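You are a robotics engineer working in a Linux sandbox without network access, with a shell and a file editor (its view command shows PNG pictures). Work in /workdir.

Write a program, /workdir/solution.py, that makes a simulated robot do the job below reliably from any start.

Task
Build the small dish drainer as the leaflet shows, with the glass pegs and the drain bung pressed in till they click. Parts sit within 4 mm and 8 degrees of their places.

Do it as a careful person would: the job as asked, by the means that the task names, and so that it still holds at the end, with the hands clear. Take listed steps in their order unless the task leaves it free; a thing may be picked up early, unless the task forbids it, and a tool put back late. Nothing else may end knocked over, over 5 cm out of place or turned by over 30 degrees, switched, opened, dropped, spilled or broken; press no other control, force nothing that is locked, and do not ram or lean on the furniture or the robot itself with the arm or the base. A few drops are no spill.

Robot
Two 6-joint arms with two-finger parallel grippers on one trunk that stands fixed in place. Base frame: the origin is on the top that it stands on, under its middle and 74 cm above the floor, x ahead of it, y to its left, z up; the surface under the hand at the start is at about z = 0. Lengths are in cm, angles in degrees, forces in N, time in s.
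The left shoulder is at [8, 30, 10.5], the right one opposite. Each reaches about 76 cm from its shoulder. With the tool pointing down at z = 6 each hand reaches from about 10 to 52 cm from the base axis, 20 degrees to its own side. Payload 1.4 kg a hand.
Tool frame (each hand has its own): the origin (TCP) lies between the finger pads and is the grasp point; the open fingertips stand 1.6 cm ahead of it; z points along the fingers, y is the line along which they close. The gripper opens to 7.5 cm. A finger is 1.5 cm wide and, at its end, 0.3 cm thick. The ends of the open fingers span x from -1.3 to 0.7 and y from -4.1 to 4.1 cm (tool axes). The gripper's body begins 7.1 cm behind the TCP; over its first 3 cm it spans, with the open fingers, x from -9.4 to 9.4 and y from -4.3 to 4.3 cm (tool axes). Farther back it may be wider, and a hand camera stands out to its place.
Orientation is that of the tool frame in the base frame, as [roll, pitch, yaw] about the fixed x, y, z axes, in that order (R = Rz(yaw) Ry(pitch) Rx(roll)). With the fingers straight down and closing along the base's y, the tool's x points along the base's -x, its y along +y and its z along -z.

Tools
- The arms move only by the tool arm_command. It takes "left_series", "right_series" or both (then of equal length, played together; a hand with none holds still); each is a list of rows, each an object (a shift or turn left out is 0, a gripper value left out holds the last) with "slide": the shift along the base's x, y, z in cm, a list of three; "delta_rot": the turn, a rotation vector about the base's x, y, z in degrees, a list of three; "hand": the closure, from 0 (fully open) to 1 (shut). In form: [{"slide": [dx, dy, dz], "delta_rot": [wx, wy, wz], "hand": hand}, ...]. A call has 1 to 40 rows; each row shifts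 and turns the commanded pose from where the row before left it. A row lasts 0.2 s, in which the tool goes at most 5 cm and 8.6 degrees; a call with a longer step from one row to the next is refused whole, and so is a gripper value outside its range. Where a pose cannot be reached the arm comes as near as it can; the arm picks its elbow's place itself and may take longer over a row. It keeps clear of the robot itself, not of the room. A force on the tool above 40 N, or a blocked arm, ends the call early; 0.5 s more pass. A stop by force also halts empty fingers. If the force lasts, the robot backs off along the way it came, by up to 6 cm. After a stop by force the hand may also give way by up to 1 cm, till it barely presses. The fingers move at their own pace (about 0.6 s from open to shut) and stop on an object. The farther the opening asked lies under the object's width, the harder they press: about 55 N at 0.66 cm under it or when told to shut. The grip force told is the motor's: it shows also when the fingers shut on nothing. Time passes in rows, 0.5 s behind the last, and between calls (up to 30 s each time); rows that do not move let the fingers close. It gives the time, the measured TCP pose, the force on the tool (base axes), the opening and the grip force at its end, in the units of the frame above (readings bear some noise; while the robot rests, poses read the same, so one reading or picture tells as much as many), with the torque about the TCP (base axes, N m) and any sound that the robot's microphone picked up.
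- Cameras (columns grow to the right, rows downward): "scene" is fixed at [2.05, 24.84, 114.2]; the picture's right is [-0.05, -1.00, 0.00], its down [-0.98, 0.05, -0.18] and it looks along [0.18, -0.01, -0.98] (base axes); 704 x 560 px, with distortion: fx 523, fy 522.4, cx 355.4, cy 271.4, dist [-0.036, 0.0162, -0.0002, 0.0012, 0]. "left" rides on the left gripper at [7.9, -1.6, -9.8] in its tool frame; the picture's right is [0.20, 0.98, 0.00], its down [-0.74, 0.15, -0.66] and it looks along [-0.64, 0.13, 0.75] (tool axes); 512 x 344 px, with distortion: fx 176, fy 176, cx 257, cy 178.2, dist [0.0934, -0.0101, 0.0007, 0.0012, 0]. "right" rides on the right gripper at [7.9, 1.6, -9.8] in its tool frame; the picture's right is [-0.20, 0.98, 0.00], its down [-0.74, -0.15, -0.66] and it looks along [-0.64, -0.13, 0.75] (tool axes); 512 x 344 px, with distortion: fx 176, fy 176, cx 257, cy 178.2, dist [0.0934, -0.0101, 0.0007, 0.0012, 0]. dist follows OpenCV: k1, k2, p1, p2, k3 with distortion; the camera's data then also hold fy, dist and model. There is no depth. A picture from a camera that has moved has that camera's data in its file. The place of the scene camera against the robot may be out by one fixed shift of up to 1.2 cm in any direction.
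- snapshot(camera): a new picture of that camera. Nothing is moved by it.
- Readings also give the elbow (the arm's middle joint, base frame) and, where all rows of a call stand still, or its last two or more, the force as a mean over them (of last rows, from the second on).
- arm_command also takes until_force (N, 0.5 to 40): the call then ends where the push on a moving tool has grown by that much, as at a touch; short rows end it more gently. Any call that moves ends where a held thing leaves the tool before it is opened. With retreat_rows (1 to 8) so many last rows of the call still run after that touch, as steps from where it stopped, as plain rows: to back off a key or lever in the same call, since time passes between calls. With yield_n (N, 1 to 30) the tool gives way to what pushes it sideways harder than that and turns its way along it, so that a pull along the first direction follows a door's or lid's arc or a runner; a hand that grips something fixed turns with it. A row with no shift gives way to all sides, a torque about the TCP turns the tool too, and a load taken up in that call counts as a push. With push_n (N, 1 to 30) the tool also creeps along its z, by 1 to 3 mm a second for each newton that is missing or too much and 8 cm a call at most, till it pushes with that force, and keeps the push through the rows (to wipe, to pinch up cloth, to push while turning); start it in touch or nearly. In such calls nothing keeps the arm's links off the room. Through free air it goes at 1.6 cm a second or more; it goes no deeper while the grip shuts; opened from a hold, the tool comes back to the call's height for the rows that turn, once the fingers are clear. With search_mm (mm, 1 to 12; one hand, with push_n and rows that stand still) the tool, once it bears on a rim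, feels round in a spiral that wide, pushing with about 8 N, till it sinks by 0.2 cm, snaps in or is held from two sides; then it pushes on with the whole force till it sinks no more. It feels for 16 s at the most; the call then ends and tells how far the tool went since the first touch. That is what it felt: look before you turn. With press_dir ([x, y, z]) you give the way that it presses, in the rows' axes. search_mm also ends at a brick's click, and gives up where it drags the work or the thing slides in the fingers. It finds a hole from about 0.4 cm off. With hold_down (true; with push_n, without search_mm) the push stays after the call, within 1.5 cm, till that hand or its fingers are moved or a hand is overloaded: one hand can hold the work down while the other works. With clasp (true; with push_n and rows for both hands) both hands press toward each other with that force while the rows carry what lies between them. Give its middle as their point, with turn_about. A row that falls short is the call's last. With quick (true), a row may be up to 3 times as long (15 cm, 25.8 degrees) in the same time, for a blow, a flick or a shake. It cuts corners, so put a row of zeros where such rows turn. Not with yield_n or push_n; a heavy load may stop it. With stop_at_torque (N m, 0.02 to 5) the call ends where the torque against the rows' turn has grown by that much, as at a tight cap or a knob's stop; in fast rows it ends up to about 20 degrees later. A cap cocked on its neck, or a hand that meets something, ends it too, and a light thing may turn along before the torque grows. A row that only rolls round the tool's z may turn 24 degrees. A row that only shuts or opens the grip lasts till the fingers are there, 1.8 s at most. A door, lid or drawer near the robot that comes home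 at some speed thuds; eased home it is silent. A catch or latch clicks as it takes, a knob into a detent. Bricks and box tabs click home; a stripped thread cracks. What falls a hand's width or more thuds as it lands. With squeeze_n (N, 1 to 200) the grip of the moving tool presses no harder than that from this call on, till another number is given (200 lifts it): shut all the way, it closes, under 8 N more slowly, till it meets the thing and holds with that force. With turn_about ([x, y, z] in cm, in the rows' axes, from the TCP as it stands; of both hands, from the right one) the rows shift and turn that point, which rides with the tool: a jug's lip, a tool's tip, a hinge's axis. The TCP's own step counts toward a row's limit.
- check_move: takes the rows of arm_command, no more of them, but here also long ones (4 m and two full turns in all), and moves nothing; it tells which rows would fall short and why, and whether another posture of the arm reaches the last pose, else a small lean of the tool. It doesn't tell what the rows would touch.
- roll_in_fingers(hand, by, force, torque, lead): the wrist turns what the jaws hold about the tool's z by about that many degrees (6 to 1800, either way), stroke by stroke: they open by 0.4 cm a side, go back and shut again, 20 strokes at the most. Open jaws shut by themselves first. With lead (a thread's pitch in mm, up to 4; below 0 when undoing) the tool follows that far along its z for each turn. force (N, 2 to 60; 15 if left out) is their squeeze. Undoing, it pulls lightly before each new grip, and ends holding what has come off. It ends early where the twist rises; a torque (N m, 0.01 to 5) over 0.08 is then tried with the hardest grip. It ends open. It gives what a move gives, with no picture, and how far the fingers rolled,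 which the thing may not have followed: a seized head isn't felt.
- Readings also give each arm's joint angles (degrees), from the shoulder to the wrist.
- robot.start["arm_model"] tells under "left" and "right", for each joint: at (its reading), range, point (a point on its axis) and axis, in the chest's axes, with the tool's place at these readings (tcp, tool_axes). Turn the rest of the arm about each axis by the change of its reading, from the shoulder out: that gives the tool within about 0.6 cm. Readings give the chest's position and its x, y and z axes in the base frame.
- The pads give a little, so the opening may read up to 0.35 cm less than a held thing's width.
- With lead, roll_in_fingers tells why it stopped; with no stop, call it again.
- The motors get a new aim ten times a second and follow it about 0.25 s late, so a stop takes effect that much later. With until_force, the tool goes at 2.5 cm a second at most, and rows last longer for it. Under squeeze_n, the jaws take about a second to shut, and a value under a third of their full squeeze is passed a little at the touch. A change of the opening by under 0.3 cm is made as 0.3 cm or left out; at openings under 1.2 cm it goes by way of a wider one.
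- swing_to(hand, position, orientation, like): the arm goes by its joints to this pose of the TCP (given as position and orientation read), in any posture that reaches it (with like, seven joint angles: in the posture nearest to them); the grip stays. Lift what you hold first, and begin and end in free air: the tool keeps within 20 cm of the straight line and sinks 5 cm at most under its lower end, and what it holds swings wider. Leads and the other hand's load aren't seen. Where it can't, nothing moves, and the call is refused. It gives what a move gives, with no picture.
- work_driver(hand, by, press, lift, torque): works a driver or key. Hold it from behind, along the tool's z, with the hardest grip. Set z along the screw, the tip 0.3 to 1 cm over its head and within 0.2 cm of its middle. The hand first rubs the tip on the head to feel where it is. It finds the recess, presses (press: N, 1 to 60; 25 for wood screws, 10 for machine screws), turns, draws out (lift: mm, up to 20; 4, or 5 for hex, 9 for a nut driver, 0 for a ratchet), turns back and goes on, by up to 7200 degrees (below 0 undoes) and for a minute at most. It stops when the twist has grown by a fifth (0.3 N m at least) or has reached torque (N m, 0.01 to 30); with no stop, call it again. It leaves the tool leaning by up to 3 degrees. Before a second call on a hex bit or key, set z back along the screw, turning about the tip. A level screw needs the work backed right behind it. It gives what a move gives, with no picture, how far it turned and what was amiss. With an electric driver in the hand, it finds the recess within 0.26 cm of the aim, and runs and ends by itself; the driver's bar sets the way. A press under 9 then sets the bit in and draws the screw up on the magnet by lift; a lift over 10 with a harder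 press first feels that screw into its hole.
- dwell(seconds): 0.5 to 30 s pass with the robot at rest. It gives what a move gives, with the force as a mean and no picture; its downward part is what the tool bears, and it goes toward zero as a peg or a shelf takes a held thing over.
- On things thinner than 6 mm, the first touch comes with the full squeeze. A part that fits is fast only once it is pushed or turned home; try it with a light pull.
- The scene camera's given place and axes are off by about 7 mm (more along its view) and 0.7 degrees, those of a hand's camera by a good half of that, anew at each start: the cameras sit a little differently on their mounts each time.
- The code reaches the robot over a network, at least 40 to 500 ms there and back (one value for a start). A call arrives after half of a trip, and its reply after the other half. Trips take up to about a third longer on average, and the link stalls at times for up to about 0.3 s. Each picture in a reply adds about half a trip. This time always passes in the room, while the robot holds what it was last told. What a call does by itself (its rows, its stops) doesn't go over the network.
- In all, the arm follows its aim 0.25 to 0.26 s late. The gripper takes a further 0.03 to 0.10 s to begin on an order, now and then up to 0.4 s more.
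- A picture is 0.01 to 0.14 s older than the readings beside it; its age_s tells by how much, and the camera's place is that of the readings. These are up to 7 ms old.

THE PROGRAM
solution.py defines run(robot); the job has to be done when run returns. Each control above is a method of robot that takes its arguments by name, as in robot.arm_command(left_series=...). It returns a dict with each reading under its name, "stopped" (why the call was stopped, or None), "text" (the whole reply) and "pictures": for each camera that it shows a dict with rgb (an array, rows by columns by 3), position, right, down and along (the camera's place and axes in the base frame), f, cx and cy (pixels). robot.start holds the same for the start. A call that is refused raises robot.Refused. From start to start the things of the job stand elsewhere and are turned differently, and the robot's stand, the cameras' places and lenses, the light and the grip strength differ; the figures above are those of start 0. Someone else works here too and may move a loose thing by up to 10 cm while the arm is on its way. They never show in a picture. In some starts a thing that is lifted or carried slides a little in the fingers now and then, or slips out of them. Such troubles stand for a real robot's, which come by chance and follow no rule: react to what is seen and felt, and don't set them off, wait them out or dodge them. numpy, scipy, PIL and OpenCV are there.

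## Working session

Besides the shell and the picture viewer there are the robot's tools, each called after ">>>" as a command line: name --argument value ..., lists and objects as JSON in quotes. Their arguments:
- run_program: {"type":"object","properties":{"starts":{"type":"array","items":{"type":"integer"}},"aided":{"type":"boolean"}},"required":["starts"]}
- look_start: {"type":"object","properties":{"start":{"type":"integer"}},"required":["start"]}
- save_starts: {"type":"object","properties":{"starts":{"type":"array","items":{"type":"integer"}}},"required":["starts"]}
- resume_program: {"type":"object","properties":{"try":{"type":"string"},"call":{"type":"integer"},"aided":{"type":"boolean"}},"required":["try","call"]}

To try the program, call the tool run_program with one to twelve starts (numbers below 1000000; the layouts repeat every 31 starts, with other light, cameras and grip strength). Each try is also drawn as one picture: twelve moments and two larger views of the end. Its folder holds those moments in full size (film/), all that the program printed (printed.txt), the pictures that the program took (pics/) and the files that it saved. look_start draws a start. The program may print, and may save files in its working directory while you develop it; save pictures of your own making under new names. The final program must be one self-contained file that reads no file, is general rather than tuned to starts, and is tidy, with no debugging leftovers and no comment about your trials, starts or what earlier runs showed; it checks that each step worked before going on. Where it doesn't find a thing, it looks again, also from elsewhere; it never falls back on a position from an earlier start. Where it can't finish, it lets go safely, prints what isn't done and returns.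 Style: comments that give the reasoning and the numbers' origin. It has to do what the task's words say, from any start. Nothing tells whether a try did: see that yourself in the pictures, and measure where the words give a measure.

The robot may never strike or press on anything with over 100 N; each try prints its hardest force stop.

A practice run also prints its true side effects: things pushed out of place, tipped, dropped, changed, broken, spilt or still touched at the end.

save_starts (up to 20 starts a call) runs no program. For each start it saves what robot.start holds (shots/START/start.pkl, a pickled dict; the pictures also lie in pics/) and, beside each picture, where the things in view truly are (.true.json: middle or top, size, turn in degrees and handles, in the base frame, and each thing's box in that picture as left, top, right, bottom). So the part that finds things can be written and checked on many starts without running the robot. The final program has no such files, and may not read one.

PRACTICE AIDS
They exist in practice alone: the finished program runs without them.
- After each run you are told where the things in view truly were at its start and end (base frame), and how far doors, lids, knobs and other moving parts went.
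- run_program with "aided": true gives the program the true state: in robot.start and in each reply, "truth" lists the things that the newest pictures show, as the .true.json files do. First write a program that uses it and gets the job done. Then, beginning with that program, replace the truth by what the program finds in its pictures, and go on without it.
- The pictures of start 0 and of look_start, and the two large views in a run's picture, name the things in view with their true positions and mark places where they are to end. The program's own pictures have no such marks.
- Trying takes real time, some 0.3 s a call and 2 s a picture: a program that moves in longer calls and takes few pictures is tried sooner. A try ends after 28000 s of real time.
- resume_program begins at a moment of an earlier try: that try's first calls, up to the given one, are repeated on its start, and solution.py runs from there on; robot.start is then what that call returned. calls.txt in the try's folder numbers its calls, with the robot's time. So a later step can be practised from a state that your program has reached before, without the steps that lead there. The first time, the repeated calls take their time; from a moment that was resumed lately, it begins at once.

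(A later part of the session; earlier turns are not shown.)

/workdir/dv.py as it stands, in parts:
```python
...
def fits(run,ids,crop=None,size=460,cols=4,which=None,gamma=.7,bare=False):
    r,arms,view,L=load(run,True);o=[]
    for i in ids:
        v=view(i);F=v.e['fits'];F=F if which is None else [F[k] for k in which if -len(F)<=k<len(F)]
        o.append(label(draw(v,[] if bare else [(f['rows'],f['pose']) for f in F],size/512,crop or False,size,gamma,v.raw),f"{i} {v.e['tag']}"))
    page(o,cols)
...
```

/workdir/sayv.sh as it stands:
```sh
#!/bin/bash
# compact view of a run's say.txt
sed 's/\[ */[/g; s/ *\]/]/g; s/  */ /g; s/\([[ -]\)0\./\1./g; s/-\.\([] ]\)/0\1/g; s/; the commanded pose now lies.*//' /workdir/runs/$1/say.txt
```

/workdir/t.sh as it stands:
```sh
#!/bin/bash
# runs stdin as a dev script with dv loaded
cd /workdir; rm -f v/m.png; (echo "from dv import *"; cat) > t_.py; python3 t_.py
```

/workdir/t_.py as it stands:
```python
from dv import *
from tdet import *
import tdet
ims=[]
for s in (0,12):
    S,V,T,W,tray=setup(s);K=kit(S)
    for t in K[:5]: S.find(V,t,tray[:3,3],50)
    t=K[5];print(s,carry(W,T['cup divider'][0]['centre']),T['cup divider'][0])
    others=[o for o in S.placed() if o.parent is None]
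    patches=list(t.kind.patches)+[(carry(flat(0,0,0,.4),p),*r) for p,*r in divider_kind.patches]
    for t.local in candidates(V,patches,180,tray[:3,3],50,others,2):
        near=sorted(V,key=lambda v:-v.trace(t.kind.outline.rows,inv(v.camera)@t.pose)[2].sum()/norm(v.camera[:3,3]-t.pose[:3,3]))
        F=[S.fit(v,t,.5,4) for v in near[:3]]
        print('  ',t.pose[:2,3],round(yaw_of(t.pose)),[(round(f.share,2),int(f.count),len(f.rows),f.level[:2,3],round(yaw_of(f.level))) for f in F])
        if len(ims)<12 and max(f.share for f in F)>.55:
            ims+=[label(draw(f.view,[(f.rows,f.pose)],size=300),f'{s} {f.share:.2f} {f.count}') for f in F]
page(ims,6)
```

>>> run_program --starts '[1,5]'

```text
start 1: the program ran to its end; ended at 1067 s after 511 calls; force stops 0; side effects: dd bung is still touched; picture: runs/015_start1/film.png
truly, at the start (base frame, cm): drainer base middle [26.7, 31.4, 1.2], turned -91.0 degrees; drainer rail middle [42.9, 47.7, 0.9], turned -88.0 degrees; drainer rail middle [44.8, 12.3, 0.9], turned -92.0 degrees; plate hoop middle [12.7, 63.9, 5.1], turned -5.0 degrees; plate hoop middle [16.1, 63.6, 5.1], turned -5.0 degrees; plate hoop middle [19.5, 63.3, 5.1], turned -5.0 degrees; plate hoop middle [22.8, 63.0, 5.1], turned -5.0 degrees; plate hoop middle [26.2, 62.8, 5.1], turned -5.0 degrees; plate hoop middle [29.6, 62.5, 5.1], turned -5.0 degrees; plate hoop middle [33.0, 62.2, 5.1], turned -5.0 degrees; cutlery cup middle [19.4, 4.5, 4.3], turned -87.0 degrees; cup divider middle [25.8, -5.5, 5.7], turned -83.0 degrees; glass peg middle [32.9, 6.3, 5.6], turned -90.0 degrees; glass peg middle [38.5, 6.3, 5.6], turned -90.0 degrees; glass peg middle [32.9, 0.7, 5.6], turned -90.0 degrees; glass peg middle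 [38.5, 0.7, 5.6], turned -90.0 degrees
truly, at the end (base frame, cm): drainer base middle [26.8, 31.5, 1.2], turned -91.0 degrees; drainer rail middle [35.8, 35.9, 1.7], turned -91.0 degrees; drainer rail middle [26.8, 36.0, 1.7], turned 89.0 degrees; plate hoop middle [31.1, 26.0, 5.5], turned -91.0 degrees; plate hoop middle [31.2, 29.1, 5.5], turned -91.0 degrees; plate hoop middle [31.3, 32.5, 5.5], turned -91.0 degrees; plate hoop middle [31.3, 35.9, 5.5], turned -91.0 degrees; plate hoop middle [31.4, 39.3, 5.5], turned -91.0 degrees; plate hoop middle [31.4, 42.7, 5.5], turned -91.0 degrees; plate hoop middle [31.5, 46.1, 5.5], turned -91.0 degrees; cutlery cup middle [31.1, 16.3, 5.1], turned -91.0 degrees; cup divider middle [31.1, 16.3, 6.5], turned -91.0 degrees; glass peg middle [19.4, 39.6, 6.1], turned 19.0 degrees; glass peg middle [19.3, 32.1, 6.1], turned -141.0 degrees; glass peg middle [19.5, 47.1, 6.1], turned -2.0 degrees; glass peg middle [19.2, 24.6, 6.1], turned -61.0 degrees
cup: the cup did not go home
divider: the divider did not enter its seat
bung: the base is not at its place
bung: the base is not at its place
bung: the bung did not go home
bung: the base is not at its place
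the bung could not be put in

start 5: the program ran to its end; ended at 1049 s after 467 calls; force stops 0; side effects: none; picture: runs/015_start5/film.png
truly, at the start (base frame, cm): drainer base middle [30.5, 38.0, 1.2], turned -101.0 degrees; drainer rail middle [49.0, 53.1, 0.9], turned -90.0 degrees; drainer rail middle [49.0, 22.0, 0.9], turned -90.0 degrees; plate hoop middle [11.1, 67.7, 5.1], turned 3.0 degrees; plate hoop middle [14.5, 67.9, 5.1], turned 3.0 degrees; plate hoop middle [17.9, 68.0, 5.1], turned 3.0 degrees; plate hoop middle [28.1, 68.5, 5.1], turned 3.0 degrees; plate hoop middle [31.5, 68.7, 5.1], turned 3.0 degrees; cutlery cup middle [22.2, 10.6, 4.3], turned -81.0 degrees; cup divider middle [29.0, 0.1, 5.7], turned -100.0 degrees; glass peg middle [36.9, 8.5, 5.6], turned -69.0 degrees; glass peg middle [42.1, 10.5, 5.6], turned -69.0 degrees; glass peg middle [38.9, 3.3, 5.6], turned -69.0 degrees; glass peg middle [44.1, 5.3, 5.6], turned -69.0 degrees; drain bung middle [11.3, 13.2, 1.3], turned -58.0 degrees; white filter cartridge middle [38.5, -20.5, 4.0], turned -90.0 degrees
truly, at the end (base frame, cm): drainer base middle [30.5, 38.0, 1.2], turned -101.0 degrees; drainer rail middle [40.2, 40.7, 1.7], turned -101.0 degrees; drainer rail middle [31.4, 42.4, 1.7], turned 79.0 degrees; plate hoop middle [33.8, 31.8, 5.5], turned -101.0 degrees; plate hoop middle [34.5, 35.1, 5.5], turned -101.0 degrees; plate hoop middle [35.2, 38.4, 5.5], turned -101.0 degrees; plate hoop middle [35.9, 41.8, 5.5], turned -101.0 degrees; plate hoop middle [36.4, 44.9, 5.5], turned -101.0 degrees; plate hoop middle [37.1, 48.2, 5.5], turned -101.0 degrees; plate hoop middle [37.8, 51.5, 5.5], turned -101.0 degrees; cutlery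 cup middle [32.0, 22.4, 5.1], turned -102.0 degrees; cup divider middle [32.0, 22.4, 6.5], turned -102.0 degrees; glass peg middle [26.2, 54.6, 6.1], turned 29.0 degrees; glass peg middle [23.2, 39.9, 6.1], turned -12.0 degrees; glass peg middle [24.7, 47.3, 6.1], turned 8.0 degrees; glass peg middle [21.8, 32.6, 6.1], turned -71.0 degrees
rail: the fingers met something on their way down
rail: the rail is not at its place
hoop: the fingers met something on their way down
hoop: the hoop did not enter its seat
```

```bash
cd /workdir; ./sayv.sh 015_start1 | cut -c1-260 | awk '/^== cup/{p=1} p' | grep -v '^ v.* peg' | head -120
```

```text
== cup 0 263
 v109 cup .94 146 [.04 -.12 -.11 .05 .06 .13] v110 cup .93 165 [-.04 -.02 -.08 .07 .07 .06]
 v111 cup .74 136 [.12 -.05 -.07 -.13 .04 .49] shut 5.53 [-.06 .04 -.17 -.02 -.27 -.72] axis [.17 .01 -.99] x [-.98 -.06 -.17] [59.44 4.27 113.63 56.52 97.09 64.81]
 held .74 136 [0 0 0 -.01 .01 0] slid .74 [. 0 -.01 0 .01 0]5.53 [.5 .3 -2.1]
 v113 base .99 231 [.17 .01 .01 .1 .01 .06] held .56 134 [-.01 .01 .01 .01 .1 .05] slid .60 [-.02 .01 .08 -.18 .32 .07]
 v114 base .98 176 [-.03 .18 -.03 .08 -.06 .18] held .68 136 [.01 .01 -.01 .09 .03 .16] slid .70 [.01 .01 -.01 .11 .03 .2] off [.19 .43 3.2 .43 -.11 -.04]
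 v115 base .99 180 [.08 .03 .01 .09 -.02 -.01] held .68 136 [0 .01 . .05 .05 .1] slid .69 [. .01 . .06 .05 .16] off [.02 .01 1.63 .19 . -.12]
 >281 t567 l p [30.37 16.68 7.92] z [.17 0 -.99] F [.8 -.4 1.2] op 5.53 {'until_force': 6} stopped in row 6 (left hand): the force on the tool changed by as much as was asked 
 v116 base .98 184 [-.01 .06 -.02 .12 . -.08] held .66 136 [-.01 .01 .02 -.01 .05 .01] slid .62 [-.01 .01 .04 -.03 .1 .] off [.04 .16 1.12 .15 .03 -.24]
 >283 t581 l p [31.02 16.78 7.33] z [.07 0 -1.] F [-1.2 .7 1.8] op 5.53 {'push_n': 10, 'press_dir': [0, 0, -1], 'search_mm': 5} stopped in row 8 (left hand): it sank and bears again, or is held from two sides ['the left tool went since the first touch: [.66, .
 v117 base .98 189 [-.04 -.01 -.01 .05 -.06 .03] held .65 136 [.02 .08 .02 .83 -.04 .22] slid .64 [.02 .09 .02 .93 -.04 .24] off [.14 .17 .55 6.86 -.11 .82]
 >285 t584 l p [31.02 16.82 7.26] z [.07 0 -1.] F [.8 -1.9 7.7] op 5.53 {'push_n': 10, 'press_dir': [0, 0, -1]} 
 v118 base .97 189 [-.02 .01 -.06 -.01 -.09 .04] held .65 136 [.01 .08 .02 .83 -.04 .18] slid .65 [.02 .09 .01 .93 -.05 .27] off [.14 .17 .52 6.7 -.08 .79]
 >287 t587 l p [31. 16.82 7.21] z [.07 0 -1.] F [-.3 -1.5 14.9] op 5.53 {'push_n': 14, 'press_dir': [0, 0, -1]} 
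 v119 base .98 188 [.03 -.01 -.1 -.07 -.1 0] held .64 137 [.01 .08 .02 .81 -.04 .21] slid .67 [.02 .09 .01 .91 -.05 .33] off [.14 .16 .49 6.5 -.07 .83]
 >289 t590 l p [30.99 16.8 7.16] z [.07 0 -1.] F [-2.7 -.4 16.5] op 5.53 {'push_n': 18, 'press_dir': [0, 0, -1]} 
 v120 base .99 188 [.03 -.06 -.12 -.11 -.09 .02] held .62 137 [.01 .08 .02 .77 -.05 .1] slid .66 [.02 .08 . .86 -.06 .31] off [.13 .16 .47 6.29 -.13 .74]

TROUBLE the cup did not go home
== cup 1 291
 v121 base .99 229 [.07 -.04 .07 .17 .16 -.24] held .61 135 [0 .07 .06 .62 .12 .02] slid .66 [.02 .08 -.03 .96 .07 .37]
 v122 base .99 189 [-.12 .18 .02 .16 .05 .24] held .67 137 [-.01 .09 .02 .8 -.02 -.14] slid .66 [-.01 .09 .01 .89 -.02 -.11] off [-.15 .54 3.07 1.18 .16 .33]
 v123 base .99 178 [-.07 .09 .04 .16 .08 .07] held .69 137 [. .08 .01 .8 -.03 .05] slid .65 [.01 .09 0 .9 -.03 .09] off [-.06 .06 1.79 -.04 .03 .1]
 >298 t607 l p [30.68 16.65 6.69] z [.18 0 -.98] F [.3 .2 .] op 5.53 {'until_force': 6} 
 v124 base 1.00 204 [.06 .03 .01 .13 .05 -.05] held .59 137 [.02 .06 .01 .68 -.1 .1] slid .62 [.03 .07 .01 .78 -.13 .25] off [.02 -.14 -.12 -.08 -.18 -.06]
 >300 t610 l p [30.64 16.67 6.67] z [.18 0 -.98] F [.3 -.1 11.3] op 5.53 {'push_n': 10, 'press_dir': [0, 0, -1]} 
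 v125 base 1.00 203 [.02 .01 -.02 .07 .05 -.06] held .67 124 [.01 .06 .01 .69 -.1 .07] slid .66 [.02 .08 .01 .79 -.12 .12] off [.02 -.14 -.14 -.16 -.11 -.09]
 >302 t613 l p [30.63 16.59 6.7] z [.19 0 -.98] F [.1 -.1 1.3] op 7.33 
 v126 base .99 252 [-.11 .02 .05 .17 .2 .] placed .94 165 [-.02 -.11 -.12 .09 .1 -.39]
== divider 0 304
 v127 divider stand .99 101 [-.01 0 .02 .08 .04 -.87] v128 divider stand .99 115 [-.14 .19 .07 .08 .14 -.16]
 v129 divider stand 1.00 89 [-.08 .11 .1 .17 .12 -.34] shut .3 [.05 -.01 -.04 .14 .42 -.05] axis [.02 -.18 -.98] x [-.11 .98 -.18] [61.72 29.49 73.99 65.53 84.4 -19.01]
 held 1.00 49 [.01 .01 0 .14 -.02 .07] slid 1.00 [.08 .02 0 .23 -.4 .28]0.3 [-1.9 1. -1.7]
 v131 base 1.00 117 [.02 -.24 -.03 .04 -.05 .15] site .97 152 [-.11 .25 -.04 -.01 .02 -.74] held .96 49 [-.04 -.01 .02 -.03 .07 .22] slid .98 [-.16 -.03 .1 -.12 .85 .31]
 v132 base .98 85 [.03 .04 -.02 -.01 -.04 .08] site .77 159 [-.03 .24 -.08 -.01 -.02 -.73] held 1.00 49 [-.03 -.01 .01 .01 .06 .16] slid 1.00 [-.09 -.01 .08 -.03 .35 .22] off [.14 .09 10.17 -2.38 .35 .62]
 v133 base .99 84 [.06 -.01 -.01 -.03 -.09 -.09] site .79 159 [-.02 .22 -.09 0 -.01 -.64] held 1.00 49 [-.02 -.01 .01 .01 .04 .26] slid 1.00 [-.03 -.02 .05 .02 .2 .55] off [-.17 .05 8.54 .36 .06 .12]
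 >322 t652 l p [30.27 16.83 17.2] z [0 -.19 -.98] F [-.7 .5 -.4] op .3 {'until_force': 6} stopped in row 8 (left hand): the force on the tool changed by as much as was asked 
 v134 base .99 92 [-.03 -.01 -.04 .01 0 .13] site .81 159 [-.1 .35 -.08 0 .02 -1.08] held 1.00 47 [-.01 -.01 .01 -.01 .01 .22] slid 1.00 [.04 -.01 .05 .03 -.06 .53] off [.01 .27 7.62 .03 .26 .38]
 >324 t670 l p [30.05 16.26 17.19] z [.02 -.16 -.99] F [2.4 1.9 8.5] op .3 {'push_n': 10, 'press_dir': [0, 0, -1], 'search_mm': 5} ['the left tool went since the first touch: [-.1, -.42, .04]']
 v135 base .99 90 [.19 -.09 -.04 -.04 -.1 -.23] site .97 159 [.14 .16 -.06 -.01 .02 -.37] held 1.00 48 [-.01 -.01 .01 -.01 -.01 .2] slid 1.00 [.05 -.01 .04 .05 -.39 .48] off [.01 .2 7.59 -1.02 -1.29 -.35]

TROUBLE the divider did not enter its seat
== divider 1 326
 v136 base 1.00 112 [-.18 .07 -.03 .05 -.04 .18] site .97 153 [-.07 .13 -.02 -.01 .04 -.43] held .88 49 [-.03 -.01 .01 -.02 .05 .19] slid .88 [-.09 -.02 .08 -.07 .46 .36]
 v137 base 1.00 89 [.08 . -.03 -.01 -.07 .06] site .77 159 [.07 .06 -.08 -.01 -.01 -.12] held 1.00 49 [-.04 -.01 .01 0 .07 .16] slid 1.00 [-.07 -.01 .1 -.01 .26 .29] off [.39 .14 10.26 -2.56 .07 .24]
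 v138 base 1.00 91 [.06 .01 -.02 .03 -.04 0] site .78 159 [.05 .07 -.08 0 -.01 -.15] held 1.00 49 [-.02 -.01 .01 -.03 .01 .21] slid 1.00 [.02 -.01 .06 .02 -.28 .45] off [.12 .11 8.55 .55 -.23 .45]
 >333 t685 l p [30.54 16.64 17.09] z [0 -.19 -.98] F [-.8 .5 -1.4] op .3 {'until_force': 6} stopped in row 8 (left hand): the force on the tool changed by as much as was asked 
 v139 base .99 87 [. .03 -.02 .02 -.05 .01] site .80 158 [.07 .05 -.09 0 0 -.08] held 1.00 48 [-.01 -.01 .01 .02 -.03 .17] slid .98 [.12 .01 .02 .15 -.8 .48] off [-.04 -.04 7.53 .17 .16 -.3]
 >335 t709 l p [30.54 16.19 9.61] z [-.01 -.15 -.99] F [.3 2.1 10.2] op .3 {'push_n': 10, 'press_dir': [0, 0, -1], 'search_mm': 5} ['the left tool went since the first touch: [.09, -.28, .07]']
 v140 base .98 111 [.27 .02 -.08 .08 -.16 -.17] site .60 144 [.25 .13 -.05 0 0 -.09] held .85 13 [0 . .01 .08 . -.03] slid .85 [.01 .11 -.02 .68 .05 -.21] off [-.04 -.02 -.04 .77 -2.09 -.69]
 >337 t712 l p [30.54 16.12 9.59] z [-.01 -.15 -.99] F [.2 1.5 10.6] op .3 {'push_n': 10, 'press_dir': [0, 0, -1]} 
 v141 base .99 110 [.06 .04 -.09 .08 -.08 -.01] site .60 144 [.31 .15 -.05 -.01 0 -.14] held 1.00 10 [0 -.01 . .03 0 -.01] slid 1.00 [0 .04 .03 .28 .14 -.07] off [.19 .05 . .63 -1.9 -.53]
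 >339 t714 l p [30.84 15.47 9.4] z [0 -.18 -.98] F [-1. 1.1 2.1] op 2.6 
 v142 base .99 75 [-.09 .09 0 -.07 -.06 -.2] placed .91 47 [.06 .03 -.11 .43 .21 .06]
== peg 0 341
 held .95 62 [-.01 .01 -.02 .06 .03 .01] slid .97 [.04 -.01 -.16 .48 .61 -.02]1.34 [-2.1 2.2 -.8]
 v147 base .97 261 [-.13 .03 -.06 -.05 .13 .15] held .92 62 [.05 -.02 -.04 -.01 -.29 .03] slid .94 [.18 -.06 -.3 .72 .15 .08]
 v148 base .99 227 [-.07 .02 -.06 .02 .22 -.17] held .97 62 [-.01 .02 -.01 .11 .01 .02] slid .97 [.01 .01 -.06 .38 .26 .03] off [-.09 .21 3.33 .37 .44 0]
 v149 base .99 221 [-.03 .04 -.06 .04 .21 -.11] held .94 62 [-.01 .01 0 .07 .01 .01] slid .94 [-.01 .01 -.01 .14 .05 .02] off [.05 .09 1.76 0 .03 -.01]
 >360 t756 l p [19.18 47.46 10.52] z [.12 .14 -.98] F [-.5 -.2 3.7] op 1.34 {'until_force': 6} 
 v150 base .97 225 [-.08 .05 -.09 .03 .19 .05] held .85 61 [.01 0 0 .07 -.11 .02] slid .86 [.01 0 .02 -.07 -.43 .07] off [-.02 -.01 .12 .17 -.08 -.42]
 >362 t759 l p [19.02 47.31 9.99] z [.12 .14 -.98] F [-1.2 .3 26.8] op 1.33 {'push_n': 28, 'press_dir': [0, 0, -1]} ['heard: snap', 'heard=snap']
 v151 base .99 221 [.2 -.21 -.37 -.62 -.43 .01] held .95 56 [-.06 .03 .02 .22 .18 .01] slid 1.00 [-.08 .06 .02 .52 .46 .04] off [.05 -.02 -.03 -.26 -.48 -.39]
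 >364 t762 l p [19.04 47.48 10.42] z [.13 .16 -.98] F [.2 . .] op 3.22 
 v152 base .98 211 [-.12 0 -.06 .02 .19 -.05] placed .90 77 [-.01 .03 . .09 .22 0]
== peg 0 366
 held .96 56 [.01 .06 -.01 -.03 .1 -.02] slid .95 [.01 .05 -.03 . .19 .02]1.35 [.3 .2 -1.8]
 v157 base .98 230 [-.2 -.22 -.2 -.34 -.13 .36] held .87 55 [.07 .04 0 .13 -.17 .04] slid .88 [.16 .01 -.18 .57 -.06 .09]
 v158 base .98 259 [.1 -.04 -.09 -.15 .24 -.33] held .91 56 [.05 .07 .01 .08 -.07 .02] slid .89 [.04 .08 .05 -.01 -.35 .06] off [.21 .03 3.51 .39 .53 .26]
 v159 base .98 256 [-.13 -.03 -.08 -.13 .28 .02] held .89 56 [.03 .07 -.01 .06 .02 .01] slid .91 [.03 .07 -.02 .09 .03 .05] off [-.08 .07 1.65 -.06 . -.13]
 >384 t804 l p [18.69 39.76 10.] z [.06 .17 -.98] F [-1.2 .2 3.3] op 1.35 {'until_force': 6} stopped in row 10 (left hand): the force on the tool changed by as much as was asked 
 v160 base .98 247 [-.08 -.05 -.11 -.15 .21 -.03] held .82 55 [.05 .06 .01 .1 -.06 .02] slid .82 [.19 .02 -.2 .05 -1.01 .11] off [-.01 .04 .13 -.21 -.04 .14]
 >386 t807 l p [18.56 39.64 9.48] z [.06 .17 -.98] F [-.9 .8 27.8] op 1.35 {'push_n': 28, 'press_dir': [0, 0, -1]} ['heard: snap', 'heard=snap']
 v161 base .98 241 [.16 -.34 -.54 -.98 -.36 .06] held .92 49 [.04 .14 -.01 .36 -.07 .06] slid .96 [-.15 .33 .29 2.91 2.35 .15] off [0 -.05 -.01 -.86 -.18 .17]
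 >388 t810 l p [18.75 39.74 9.88] z [.07 .18 -.98] F [-.4 -.1 .3] op 3.25 
 v162 base .95 237 [-.03 -.04 -.08 -.11 .16 -.27] placed .90 77 [-.02 .01 -.06 .1 .42 0]
== peg 0 390
 held .93 59 [-.01 .03 -.04 -.08 -.03 -.01] slid .92 [.05 .04 -.16 -.21 .51 -.03]1.35 [-2.5 1.6 -2.2]
 v167 base .95 416 [-.25 -.22 -.31 -.52 .47 .46] held .93 59 [.04 .05 -.04 .05 -.24 .01] slid .93 [.11 .06 -.13 .03 -.21 .]
 v168 base .99 428 [.09 -.15 -.07 -.17 0 -.09] held .90 59 [-.06 .01 -.01 -.18 .11 -.03] slid .93 [-.14 -.02 .17 -.26 -.75 -.04] off [-.6 .21 3.52 .36 1.15 .]
 v169 base .98 388 [0 -.06 -.03 -.11 -.03 .09] held .93 59 [-.06 .01 .01 -.18 .13 -.03] slid .95 [-.15 -.02 .21 -.27 -.77 -.04] off [-.12 .03 1.73 -.11 .14 -.1]
 >408 t852 l p [18.67 32.31 10.37] z [.11 -.14 -.98] F [-1.2 -.2 2.6] op 1.35 {'until_force': 6} stopped in row 10 (left hand): the force on the tool changed by as much as was asked 
 v170 base .98 341 [.06 -.05 -.06 -.2 -.02 -.12] held .90 59 [-.02 .03 .01 -.08 .02 -.02] slid .86 [-.09 0 .23 -.13 -1.24 -.02] off [-.02 . .15 .22 -.13 -.31]
 >410 t855 l p [18.47 32.31 9.88] z [.11 -.14 -.98] F [1.1 -.3 31.6] op 1.35 {'push_n': 28, 'press_dir': [0, 0, -1]} ['heard: snap', 'heard=snap']
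 v171 base .98 338 [-.01 -.41 -.54 -1.19 -.09 .14] held .94 52 [-.03 -.02 . -.29 .02 -.05] slid .94 [-.1 -.07 .2 -.63 -1.16 -.09] off [.03 .05 .03 .68 -.61 -.24]
 >412 t858 l p [18.7 32.31 10.25] z [.13 -.14 -.98] F [.4 . .5] op 3.25 
 v172 base .96 438 [.07 -.07 -.06 -.18 -.01 -.28] placed .90 79 [-.06 -.02 .24 -.04 -.53 0]
== peg 0 414
 held .92 60 [.02 .03 -.06 .05 -.08 .01] slid .92 [.02 -.08 -.38 1.75 -.24 .02]1.33 [-1.8 2. -.7]
 v177 base .87 246 [-.1 -.15 -.28 -.41 .27 .12] held .80 60 [.03 -.04 -.04 -.22 -.06 .01] slid .82 [.06 -.14 -.19 .05 -.31 .06]
 v178 base .93 280 [-.12 -.11 -.08 -.13 .01 -.03] held .90 60 [.04 .07 -.04 .12 -.07 .01] slid .92 [.04 .09 -.02 -.02 -.08 .02] off [.37 .16 3.45 .2 -.57 .89]
 v179 base .92 261 [.08 -.04 -.09 -.13 -.09 -.22] held .90 60 [.05 .06 -.03 .13 -.13 .02] slid .92 [.05 .09 .01 -.09 -.17 .03] off [.02 .05 1.71 .11 -.3 .17]
 >432 t899 l p [18.53 24.83 10.33] z [.06 -.16 -.98] F [-.6 .2 1.9] op 1.33 {'until_force': 6} stopped in row 9 (left hand): the force on the tool changed by as much as was asked 
 v180 base .92 242 [-.05 -.05 -.09 -.1 -.05 .19] held .85 60 [.05 .05 -.01 .13 -.15 .02] slid .85 [.06 .08 .05 -.18 -.25 .04] off [-.03 -.03 .14 .13 0 -.23]
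 >434 t902 l p [18.4 24.94 9.85] z [.06 -.16 -.99] F [.7 -1.4 25.4] op 1.33 {'push_n': 28, 'press_dir': [0, 0, -1]} ['heard: snap', 'heard=snap']
 v181 base .92 235 [-.16 -.37 -.52 -1.01 .28 .01] held .94 53 [.02 .13 .01 .43 .03 -.01] slid .96 [-.01 .22 .13 .19 .26 -.04] off [.04 -.1 .02 -.15 -.39 -.23]
 >436 t904 l p [18.46 24.87 9.3] z [.05 -.16 -.99] F [-.9 . -.7] op 3.22 
 v182 base .91 272 [.05 .02 -.07 -.08 -.01 -.04] placed .88 77 [.02 . .15 -.21 .04 .]
== bung 0 438
 v183 bung .92 48 [-.01 -.04 -.01 -.01 .02 0] v184 bung .93 46 [-.06 -.15 .03 -.02 -.01 -.01]
 v185 bung .69 29 [.01 -.1 .01 -.02 0 -.02] shut 1.3 [.16 -.06 -.07 -.08 .17 -.29] axis [. 0 -1.] x [-1. .01 0] [64.77 31.58 85.29 61.76 88.33 66.66]
 held .79 28 [.01 .01 .01 .01 .01 .] slid .90 [-.13 .01 .11 .16 3.14 0]1.29 [.6 -.5 -.7]
 v187 base .93 98 [-.2 .01 -.04 .08 -.01 .18] held .71 28 [.01 . .01 . .01 0] slid .66 [.1 -.01 .23 -.15 -6.08 .01]
 v188 base .87 55 [.15 .09 0 . -.02 -.08] held .64 28 [. .01 .01 .01 .02 .] slid .88 [.58 .15 -.25 2.04 -5.23 -.02] SLID off [.38 .1 2.69 2.15 -4.48 -.61]
 v189 base .78 46 [.1 .03 0 .02 .02 -.15] held .80 25 [.01 .02 -.01 .03 -.03 0] slid .92 [.1 .05 -.15 .64 -.72 -.01] off [.22 0 1.32 . -1.26 -.1]
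 >456 t946 l p [18.59 16.92 4.38] z [.06 .08 -.99] F [-.5 -.1 -.2] op 1.29 {'until_force': 6} stopped in row 8 (left hand): the force on the tool changed by as much as was asked 
 v190 base .84 38 [-.08 -.04 -.02 . .01 .24] held .76 25 [.01 .02 -.01 .04 -.03 0] slid .88 [.12 .06 -.19 .82 -.88 -.02] off [-.04 -.14 .29 -.37 .47 -.25]
 >458 t949 l p [18.48 17.22 3.94] z [.07 .1 -.99] F [-7.4 -4.5 29.5] op 1.29 {'push_n': 28, 'press_dir': [0, 0, -1]} 
 v191 base .67 43 [.11 .08 .09 -.06 .08 .54] held .76 25 [. .04 -.01 .05 -.01 0] slid .88 [.08 .07 -.12 .98 -.41 -.05] off [-.03 -.71 -.19 -.94 .94 -.87]
 >460 t952 l p [18.51 17.22 3.94] z [.07 .1 -.99] F [-7.9 -3.5 27.5] op 1.29 {'push_n': 30, 'press_dir': [0, 0, -1]} 
 v192 base .59 46 [-.12 -.05 .06 -.07 .1 .25]
TROUBLE the base is not at its place
== bung 1 462
 SEARCH base
 v194 base .91 100 [-.16 -.05 .02 . .07 -.3] held .80 25 [.01 .04 -.01 .05 . 0] slid .81 [-.21 -.07 .31 -1.1 -5.35 .26]
 v195 base .84 56 [.08 -.03 -.01 -.01 .01 .25] held .88 25 [. .03 0 .04 -.02 0] slid .96 [.08 .06 -.11 .83 -.82 -.02] off [-.31 -.12 2.94 .07 .94 -1.19]
 v196 base .82 44 [.01 .05 . .01 -.01 -.1] held .80 25 [.01 .03 -.01 .04 -.02 0] slid .88 [.07 .06 -.11 .84 -.42 -.04] off [.02 .01 1.39 -.05 -.06 .09]
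 >471 t984 l p [18.52 16.94 4.36] z [.06 .08 -.99] F [-.7 1.6 1.] op 1.29 {'until_force': 6} stopped in row 7 (left hand): the force on the tool changed by as much as was asked 
 v197 base .82 40 [-.01 -.04 -.02 .02 -.05 .16] held .84 25 [.01 .03 -.01 .05 -.03 0] slid .88 [.11 .06 -.16 .84 -.95 -.02] off [.02 -.17 .28 -.45 .21 -.22]
 >473 t987 l p [18.41 17.24 3.98] z [.06 .09 -.99] F [-6.2 -2.8 27.] op 1.29 {'push_n': 28, 'press_dir': [0, 0, -1]} 
```

View /workdir/runs/015_start5/film.png

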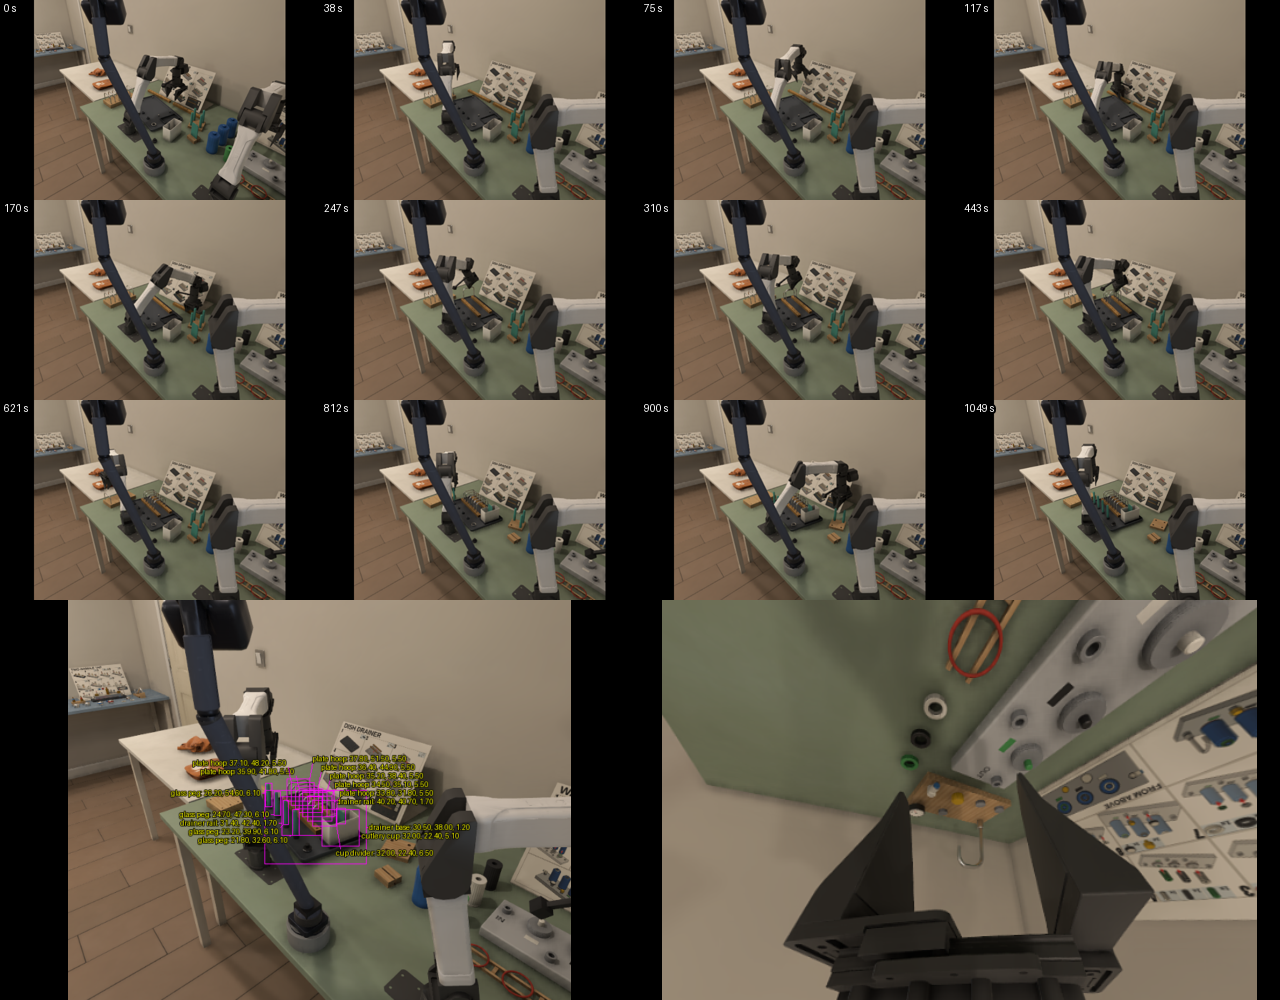

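```bash
cd /workdir && ls -l --time-style=full-iso runs/015_start1 runs/015_start5 solution.py | awk '{print $5,$7,$9}'; ./sayv.sh 015_start5 | cut -c1-250 | awk '/^== rail/{p=1} /^== cup/{p=0} p' | grep -v '^ held' | head -64
```

```text
65221 18:35:08.197354312 solution.py
  
  
  
11494 00:00:00.000000000 calls.txt
4096 18:58:18.105687841 film
1182980 00:00:00.000000000 film.png
151370061 18:57:52.729686914 log.pkl
20480 18:57:46.858985209 pics
238 18:57:52.641686911 printed.txt
45244 18:57:46.889686700 say.txt
65221 18:36:36.937254092 solution.py
  
  
  
10516 00:00:00.000000000 calls.txt
4096 18:55:24.013681478 film
1077894 00:00:00.000000000 film.png
138683591 18:55:04.941680781 log.pkl
16384 18:55:00.154818596 pics
173 18:45:38.225660068 printed.txt
37587 18:55:00.193680608 say.txt
65221 18:36:37.322292970 solution.py
== rail 0 22
 v11 rail .97 115 [.27 -.11 .11 -.01 -.26 .21] v12 rail .79 148 [.47 -.41 .31 .1 -.53 -.06] >29 t86 l p [48.36 57.22 3.85] z [.02 .19 -.98] F [2.9 2.2 7.2] op 3.24 {'until_force': 14} stopped in row 7 (left hand): the force on the tool changed by as 

TROUBLE the fingers met something on their way down
== rail 1 31
 REFOUND from .23
TROUBLE the rail is not at its place
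== rail 2 35
 SEARCH rail
 v15 rail .96 226 [.12 -.01 .12 . -.16 .04] v16 rail .99 145 [.1 -.08 .29 .1 -.29 -.21]
 v17 rail 1.00 95 [.21 -.15 .21 -.02 -.3 .4] shut 2.15 [.12 -.01 .29 -.11 .42 -.36] axis [. .01 -1.] x [.01 -1. -.01] [-28.28 46.74 61.72 69.17 92.39 62.54]
 v19 base .87 214 [-.1 0 .08 -.03 .14 -.13] held .98 95 [.01 -.03 .01 -.04 -.09 -.17] slid .98 [.01 -.06 .02 -1.14 -.15 -.2]
 v20 base .88 111 [-.04 .13 .08 -.11 .09 .05] held .98 95 [. -.01 .01 -.03 -.09 -.06] slid .97 [. . .02 .67 -.14 -.08] off [-.03 .16 3.65 -.42 -.43 .75]
 v21 base .91 100 [-.12 -.02 .13 -.16 .1 .14] held .97 95 [. -.01 .02 -.03 -.1 -.07] slid .97 [0 -.03 .02 -.47 -.06 -.04] off [0 .09 1.94 .21 -.03 .1]
 >55 t141 l p [38.46 36.84 3.16] z [. .01 -1.] F [. -.3 1.8] op 2.15 {'until_force': 6} stopped in row 12 (left hand): the force on the tool changed by as much as was asked 
 v22 base .80 71 [.03 .06 .13 -.15 .01 -.04] held 1.00 95 [. -.01 .02 -.04 -.11 -.07] slid 1.00 [-.01 -.03 .04 -.47 0 -.03] off [.03 .02 -.03 .14 -.17 -.09]
 >57 t144 l p [38.45 36.83 3.11] z [. . -1.] F [-1.2 -.5 4.4] op 2.15 {'push_n': 8, 'press_dir': [0, 0, -1]} 
 v23 base .78 69 [-.02 -.04 .1 -.13 .01 .01] held 1.00 95 [. -.01 .02 -.03 -.1 -.09] slid 1.00 [0 .01 .03 .83 -.11 -.08] off [.02 .02 -.05 .01 -.14 -.16]
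 >59 t147 l p [38.47 36.83 3.18] z [. .01 -1.] F [.5 -.6 .2] op 3.24 
 v24 base .93 227 [.02 -.08 .17 -.17 .08 -.06] placed 1.00 129 [.01 -.01 -.01 -.24 -.1 -.08]
== rail 0 61
 v25 rail 1.00 209 [-.11 .04 .13 -.09 .2 -.29] v26 rail 1.00 124 [.01 -.16 .3 -.07 .44 .3]
 v27 rail .97 121 [-.06 -.09 .21 -.18 .4 .11] shut 2.15 [.08 . .05 .17 .4 .16] axis [.01 -.01 -1.] x [-.01 1. -.01] [16.54 40.32 73.39 63.88 90.19 -72.52]
 v29 base .98 402 [-.1 -.29 .04 .1 .05 .24] held .83 112 [-.01 .01 -.01 -.11 .18 .06] slid .85 [-.02 -.04 -.03 -1.58 .3 .12]
 v30 base .98 308 [.08 .22 .01 .01 -.05 -.43] held .95 104 [.02 .02 .03 . 0 .19] slid .96 [.02 -.02 .02 -1.52 .05 .19] off [-.21 -.12 3.7 .14 .41 1.8]
 v31 base .99 305 [-.01 .04 0 -.04 0 -.03] held .97 105 [.02 .03 .03 0 -.01 .12] slid .98 [.02 -.02 .02 -1.43 .03 .13] off [.02 -.16 2. -.07 .1 .04]
 >80 t199 l p [30.35 42.4 2.9] z [. . -1.] F [-.7 -1. 4.2] op 2.15 {'until_force': 6} stopped in row 12 (left hand): the force on the tool changed by as much as was asked 
 v32 base .97 271 [-.06 . .01 -.11 .04 .2] held .98 111 [.01 .02 .01 -.11 .09 .06] slid 1.00 [.01 -.02 .01 -1.28 .15 .06] off [.05 .06 .01 .18 . -.29]
 >82 t202 l p [30.35 42.39 2.88] z [.01 . -1.] F [-.3 -.9 4.9] op 2.15 {'push_n': 8, 'press_dir': [0, 0, -1]} 
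 v33 base .98 271 [0 -.02 . -.13 .06 -.01] held .99 109 [.01 .02 .01 -.05 .1 .08] slid .98 [. -.02 0 -1.38 .23 .05] off [.05 .07 .01 .33 -.02 -.27]
 >84 t204 l p [30.33 42.37 2.8] z [.01 . -1.] F [.5 .7 1.6] op 3.24 
 v34 base .97 418 [.04 -.04 .06 -.13 .05 -.04] placed .99 140 [.05 .03 .04 -.02 -.1 -.18]
== hoop 0 86
 v35 hoop stand .76 487 [-.31 .3 -.04 .02 .12 .07] v36 hoop stand .70 461 [-.04 .07 .05 .2 .19 .03]
 v37 hoop stand .74 442 [-.02 .06 .03 .2 .1 -.01] shut .51 [.27 -.08 .14 .17 .51 .26] axis [-.4 .49 -.78] x [-.16 -.87 -.46] [-46.78 46.53 48.43 76.07 130.64 37.58]
 v39 base .99 255 [.04 .05 .05 .19 .03 -.31] site 1.00 221 [0 0 . .01 . .01] held .65 77 [.01 -.01 . -.02 -.09 -.15] slid .74 [.1 .01 .08 .37 -1.26 -.27]
 v40 base .99 224 [-.09 .14 .05 .25 .09 .24] site .99 185 [0 0 .01 .01 .01 .03] held .70 77 [.07 -.02 .01 -.06 -.24 -.03] slid .83 [.42 .06 -.16 -.11 -1.07 -.34] off [.15 -.18 3.79 -.13 .2 -1.33]
 v41 base 1.00 232 [-.12 .09 .05 .12 -.04 -.13] site 1.00 198 [-.01 -.01 . . 0 -.03] held .74 77 [.09 -.04 . -.19 -.33 .22] slid .77 [.35 .03 -.13 -.3 -.81 -.19] off [.12 -.18 2.42 . -.47 .21]
 v42 base .98 244 [-.07 -.03 0 .06 -.04 .15] site .99 208 [-.01 -.01 . . 0 -.02] held .74 77 [.04 -.03 .02 -.14 -.1 .18] slid .83 [.44 .08 -.16 -.12 -1.12 -.4] off [-.29 -.44 2.29 -.63 .48 .2]
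 v43 base .99 244 [.03 .03 . .11 -.03 -.09] site .98 207 [-.01 0 . . 0 -.01] held .78 77 [.04 -.03 .02 -.11 -.09 .18] slid .71 [.17 .04 -.05 .02 .26 -.02] off [-.51 -.18 2.06 -.46 .8 .16]
 v44 base .99 239 [.07 .04 .02 .11 -.07 .] site .99 202 [0 0 0 . 0 -.01] held .78 77 [.06 -.04 .03 -.22 -.15 .12] slid .82 [.01 -.07 -.16 -.83 1. .2] off [-.42 -.16 2.36 -.48 .5 -.04]
 >113 t261 l p [36.98 51.66 10.67] z [.58 .27 -.77] F [1. .7 .3] op .51 {'until_force': 6} 
 v45 base .93 241 [.21 .07 . .13 .08 .14] site .93 235 [.01 .01 -.01 .01 . .01] held .57 68 [.07 -.18 .06 -.58 -.16 -.1] slid .78 [.41 -.34 -.02 -2.37 -.3 .14] SLID off [.66 .27 .11 -1.24 -.65 -.76]
 >115 t264 l p [37.16 51.76 10.16] z [.59 .28 -.76] F [-3.6 -1.6 5.2] op .51 {'push_n': 10, 'press_dir': [0, 0, -1]} 
 v46 base .94 256 [-.06 .1 -.05 .04 .01 -.15] site .94 246 [0 0 . . .01 .01] held .59 59 [.03 -.06 .02 -.29 -.07 -.12] slid .80 [-.38 -.28 .09 -1.54 1.64 .48] SLID off [.38 .16 -.25 -2.02 .45 -.1]
 >117 t268 l p [37.11 51.82 10.25] z [.59 .28 -.76] F [-.9 -.6 -.3] op 2.18 
 v47 base .99 216 [-.07 .02 .03 .25 .05 .02] placed .79 71 [.12 .01 .02 -2.33 -.43 .32]
== hoop 0 119
 v48 hoop stand .86 503 [-.01 -.04 .04 .29 .5 .08] v49 hoop stand .74 481 [-.17 .19 .01 .34 .02 .09]
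 v50 hoop stand .73 453 [.01 .04 .11 .38 .5 -.01] shut .47 [.5 .05 .2 -.78 .81 .61] axis [-.26 .35 -.9] x [-.03 -.94 -.35] [-54.77 40.49 54.69 73.67 116.38 34.45]
 v52 base .98 342 [.12 -.04 -.01 .06 .03 -.21] site 1.00 287 [-.01 -.01 .01 . . -.02] held .78 82 [-.01 -.02 -.02 .15 -.03 .2] slid .74 [.01 -.02 -.01 .07 -.83 .1]
 v53 base 1.00 291 [-.24 .01 .02 .19 .13 .44] site 1.00 258 [-.01 -.01 .01 .01 .01 -.01] held .80 83 [-.01 -.05 -.03 -.11 -.01 .3] slid .80 [.04 -.04 -.13 -.2 -.26 .34] off [.11 -.4 3.71 -.29 .05 -1.63]
 v54 base 1.00 281 [-.05 .05 -.04 .14 .09 .06] site 1.00 247 [0 0 . .01 .01 0] held .88 83 [-.01 -.06 -.05 -.07 -.12 .36] slid .81 [.03 -.06 -.09 -.14 -.78 .52] off [.11 -.06 2.59 .16 -.33 -.13]
 >137 t314 l p [36.37 48.08 10.49] z [.4 .16 -.9] F [.1 -1.1 5.6] op .47 {'until_force': 6} 
 v55 base .99 335 [-.03 .07 -.05 .16 .11 .01] site .99 292 [0 0 . .01 .01 .] held .80 59 [.04 -.09 -.03 -.02 -.07 .43] slid .86 [.23 .03 -.42 -.18 .88 .32] off [.09 .01 -.14 .22 -.14 .4]
 >139 t318 l p [36.52 48.42 10.39] z [.4 .18 -.9] F [-2.1 -1.4 12.] op .47 {'push_n': 10, 'press_dir': [0, 0, -1]} 
 v56 base .97 317 [.12 .11 -.13 .12 .04 .05] site .97 283 [0 .01 -.01 .03 .01 .] held .44 59 [.06 -.13 -.03 -.09 -.11 .29] slid .79 [.82 -.39 -.27 -2.47 -2.86 -.67] SLID off [.92 .42 -.41 -.94 -3.13 -.49]
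 >141 t322 l p [36.5 48.47 10.51] z [.4 .19 -.9] F [-.3 -.3 -.3] op 2.18 
 v57 base .99 278 [-.02 .06 -.04 .21 .07 -.05] placed .77 78 [.17 .04 .08 -2.24 -.36 .31]
== hoop 0 143
 v58 hoop stand .79 422 [-.28 .13 -.02 .17 .45 .05] v59 hoop stand .77 369 [-.08 .01 -.07 0 .21 -.01] >149 t340 l p [22.8 68.43 11.87] z [-.44 .34 -.83] F [-1.9 -3.4 -1.1] op 2.18 {'until_force': 14} stopped in row 4 (left hand): the force on the too

TROUBLE the fingers met something on their way down
== hoop 1 151
```

```bash
cd /workdir && ./sayv.sh 015_start5 | cut -c1-250 | awk '/^== bung/{p=1} p'; ./t.sh <<'E'
fits('015_start1',[184,185,186,189,190,191],crop=(256,150,260),size=500,cols=3,which=[0,1],gamma=.55)
E
```

```text
== bung 0 441
 v180 bung .94 48 [.18 .16 -.03 .06 -.03 .] v181 bung .94 48 [.08 -.09 -.02 .03 -.02 .01]
 v182 bung .83 30 [-.04 .09 -.03 .03 .01 -.01] shut 1.25 [.09 .01 .11 .32 .48 .02] axis [.09 .14 -.99] x [.49 .85 .17] [88.28 -2.37 129.98 57.27 95.31 -31.24]
 held .89 28 [-.02 -.01 -.01 -.03 .03 .] slid .89 [-.05 -.12 -.17 -1.22 .51 -.03]1.25 [.1 .3 -1.1]
 v184 base .85 218 [-.32 -.13 -.07 -.1 -.06 .05] held .80 30 [-.01 .01 . .02 .01 .] slid .80 [.01 .08 .1 .74 -.03 .08]
 v185 base .94 143 [.07 -.03 -.07 -.06 -.18 .07] held .68 28 [-.02 -.02 .02 -.03 .02 0] slid .68 [-.03 -.03 .08 -.69 .5 .02] off [.23 .09 2.96 .62 -.64 -.67]
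 v186 base .90 106 [.1 .03 -.06 -.05 -.11 -.11] held .55 29 [-.01 -.02 .02 -.03 0 0] slid .61 [.11 .24 .46 .97 -.7 .04] off [.1 0 1.35 .1 -.18 -.35]
 >459 t1030 l p [19.19 24.38 4.28] z [.04 .16 -.99] F [-.1 1. -3.8] op 1.25 {'until_force': 6} stopped in row 7 (left hand): the force on the tool changed by as much as was asked 
 v187 base .85 95 [.01 -.05 -.05 -.08 -.06 .06] held .73 30 [.01 .09 -.02 .09 . .01] slid .78 [.07 .3 .35 3.26 -.73 .22] off [.07 .16 .33 .05 -.32 .03]
 >461 t1033 l p [19.05 24.51 3.42] z [.03 .18 -.98] F [-2.3 -6.9 26.5] op 1.25 {'push_n': 28, 'press_dir': [0, 0, -1]} ['heard: snap', 'heard=snap']
 v188 base .87 104 [-.13 -.27 -.42 -.43 .04 .05] held .82 28 [-.02 -.01 . -.02 .02 .] slid .86 [-.02 .01 .22 -1.41 .93 .03] off [.06 .03 -.12 .5 -.36 .03]
 >463 t1035 l p [19.84 24.32 3.43] z [.08 .17 -.98] F [.4 -6.6 26.5] op 3.31 
 v189 base .89 113 [.07 .1 -.04 -.05 -.14 -.08] placed .90 48 [.03 0 -.08 -.35 -.28 0]
```

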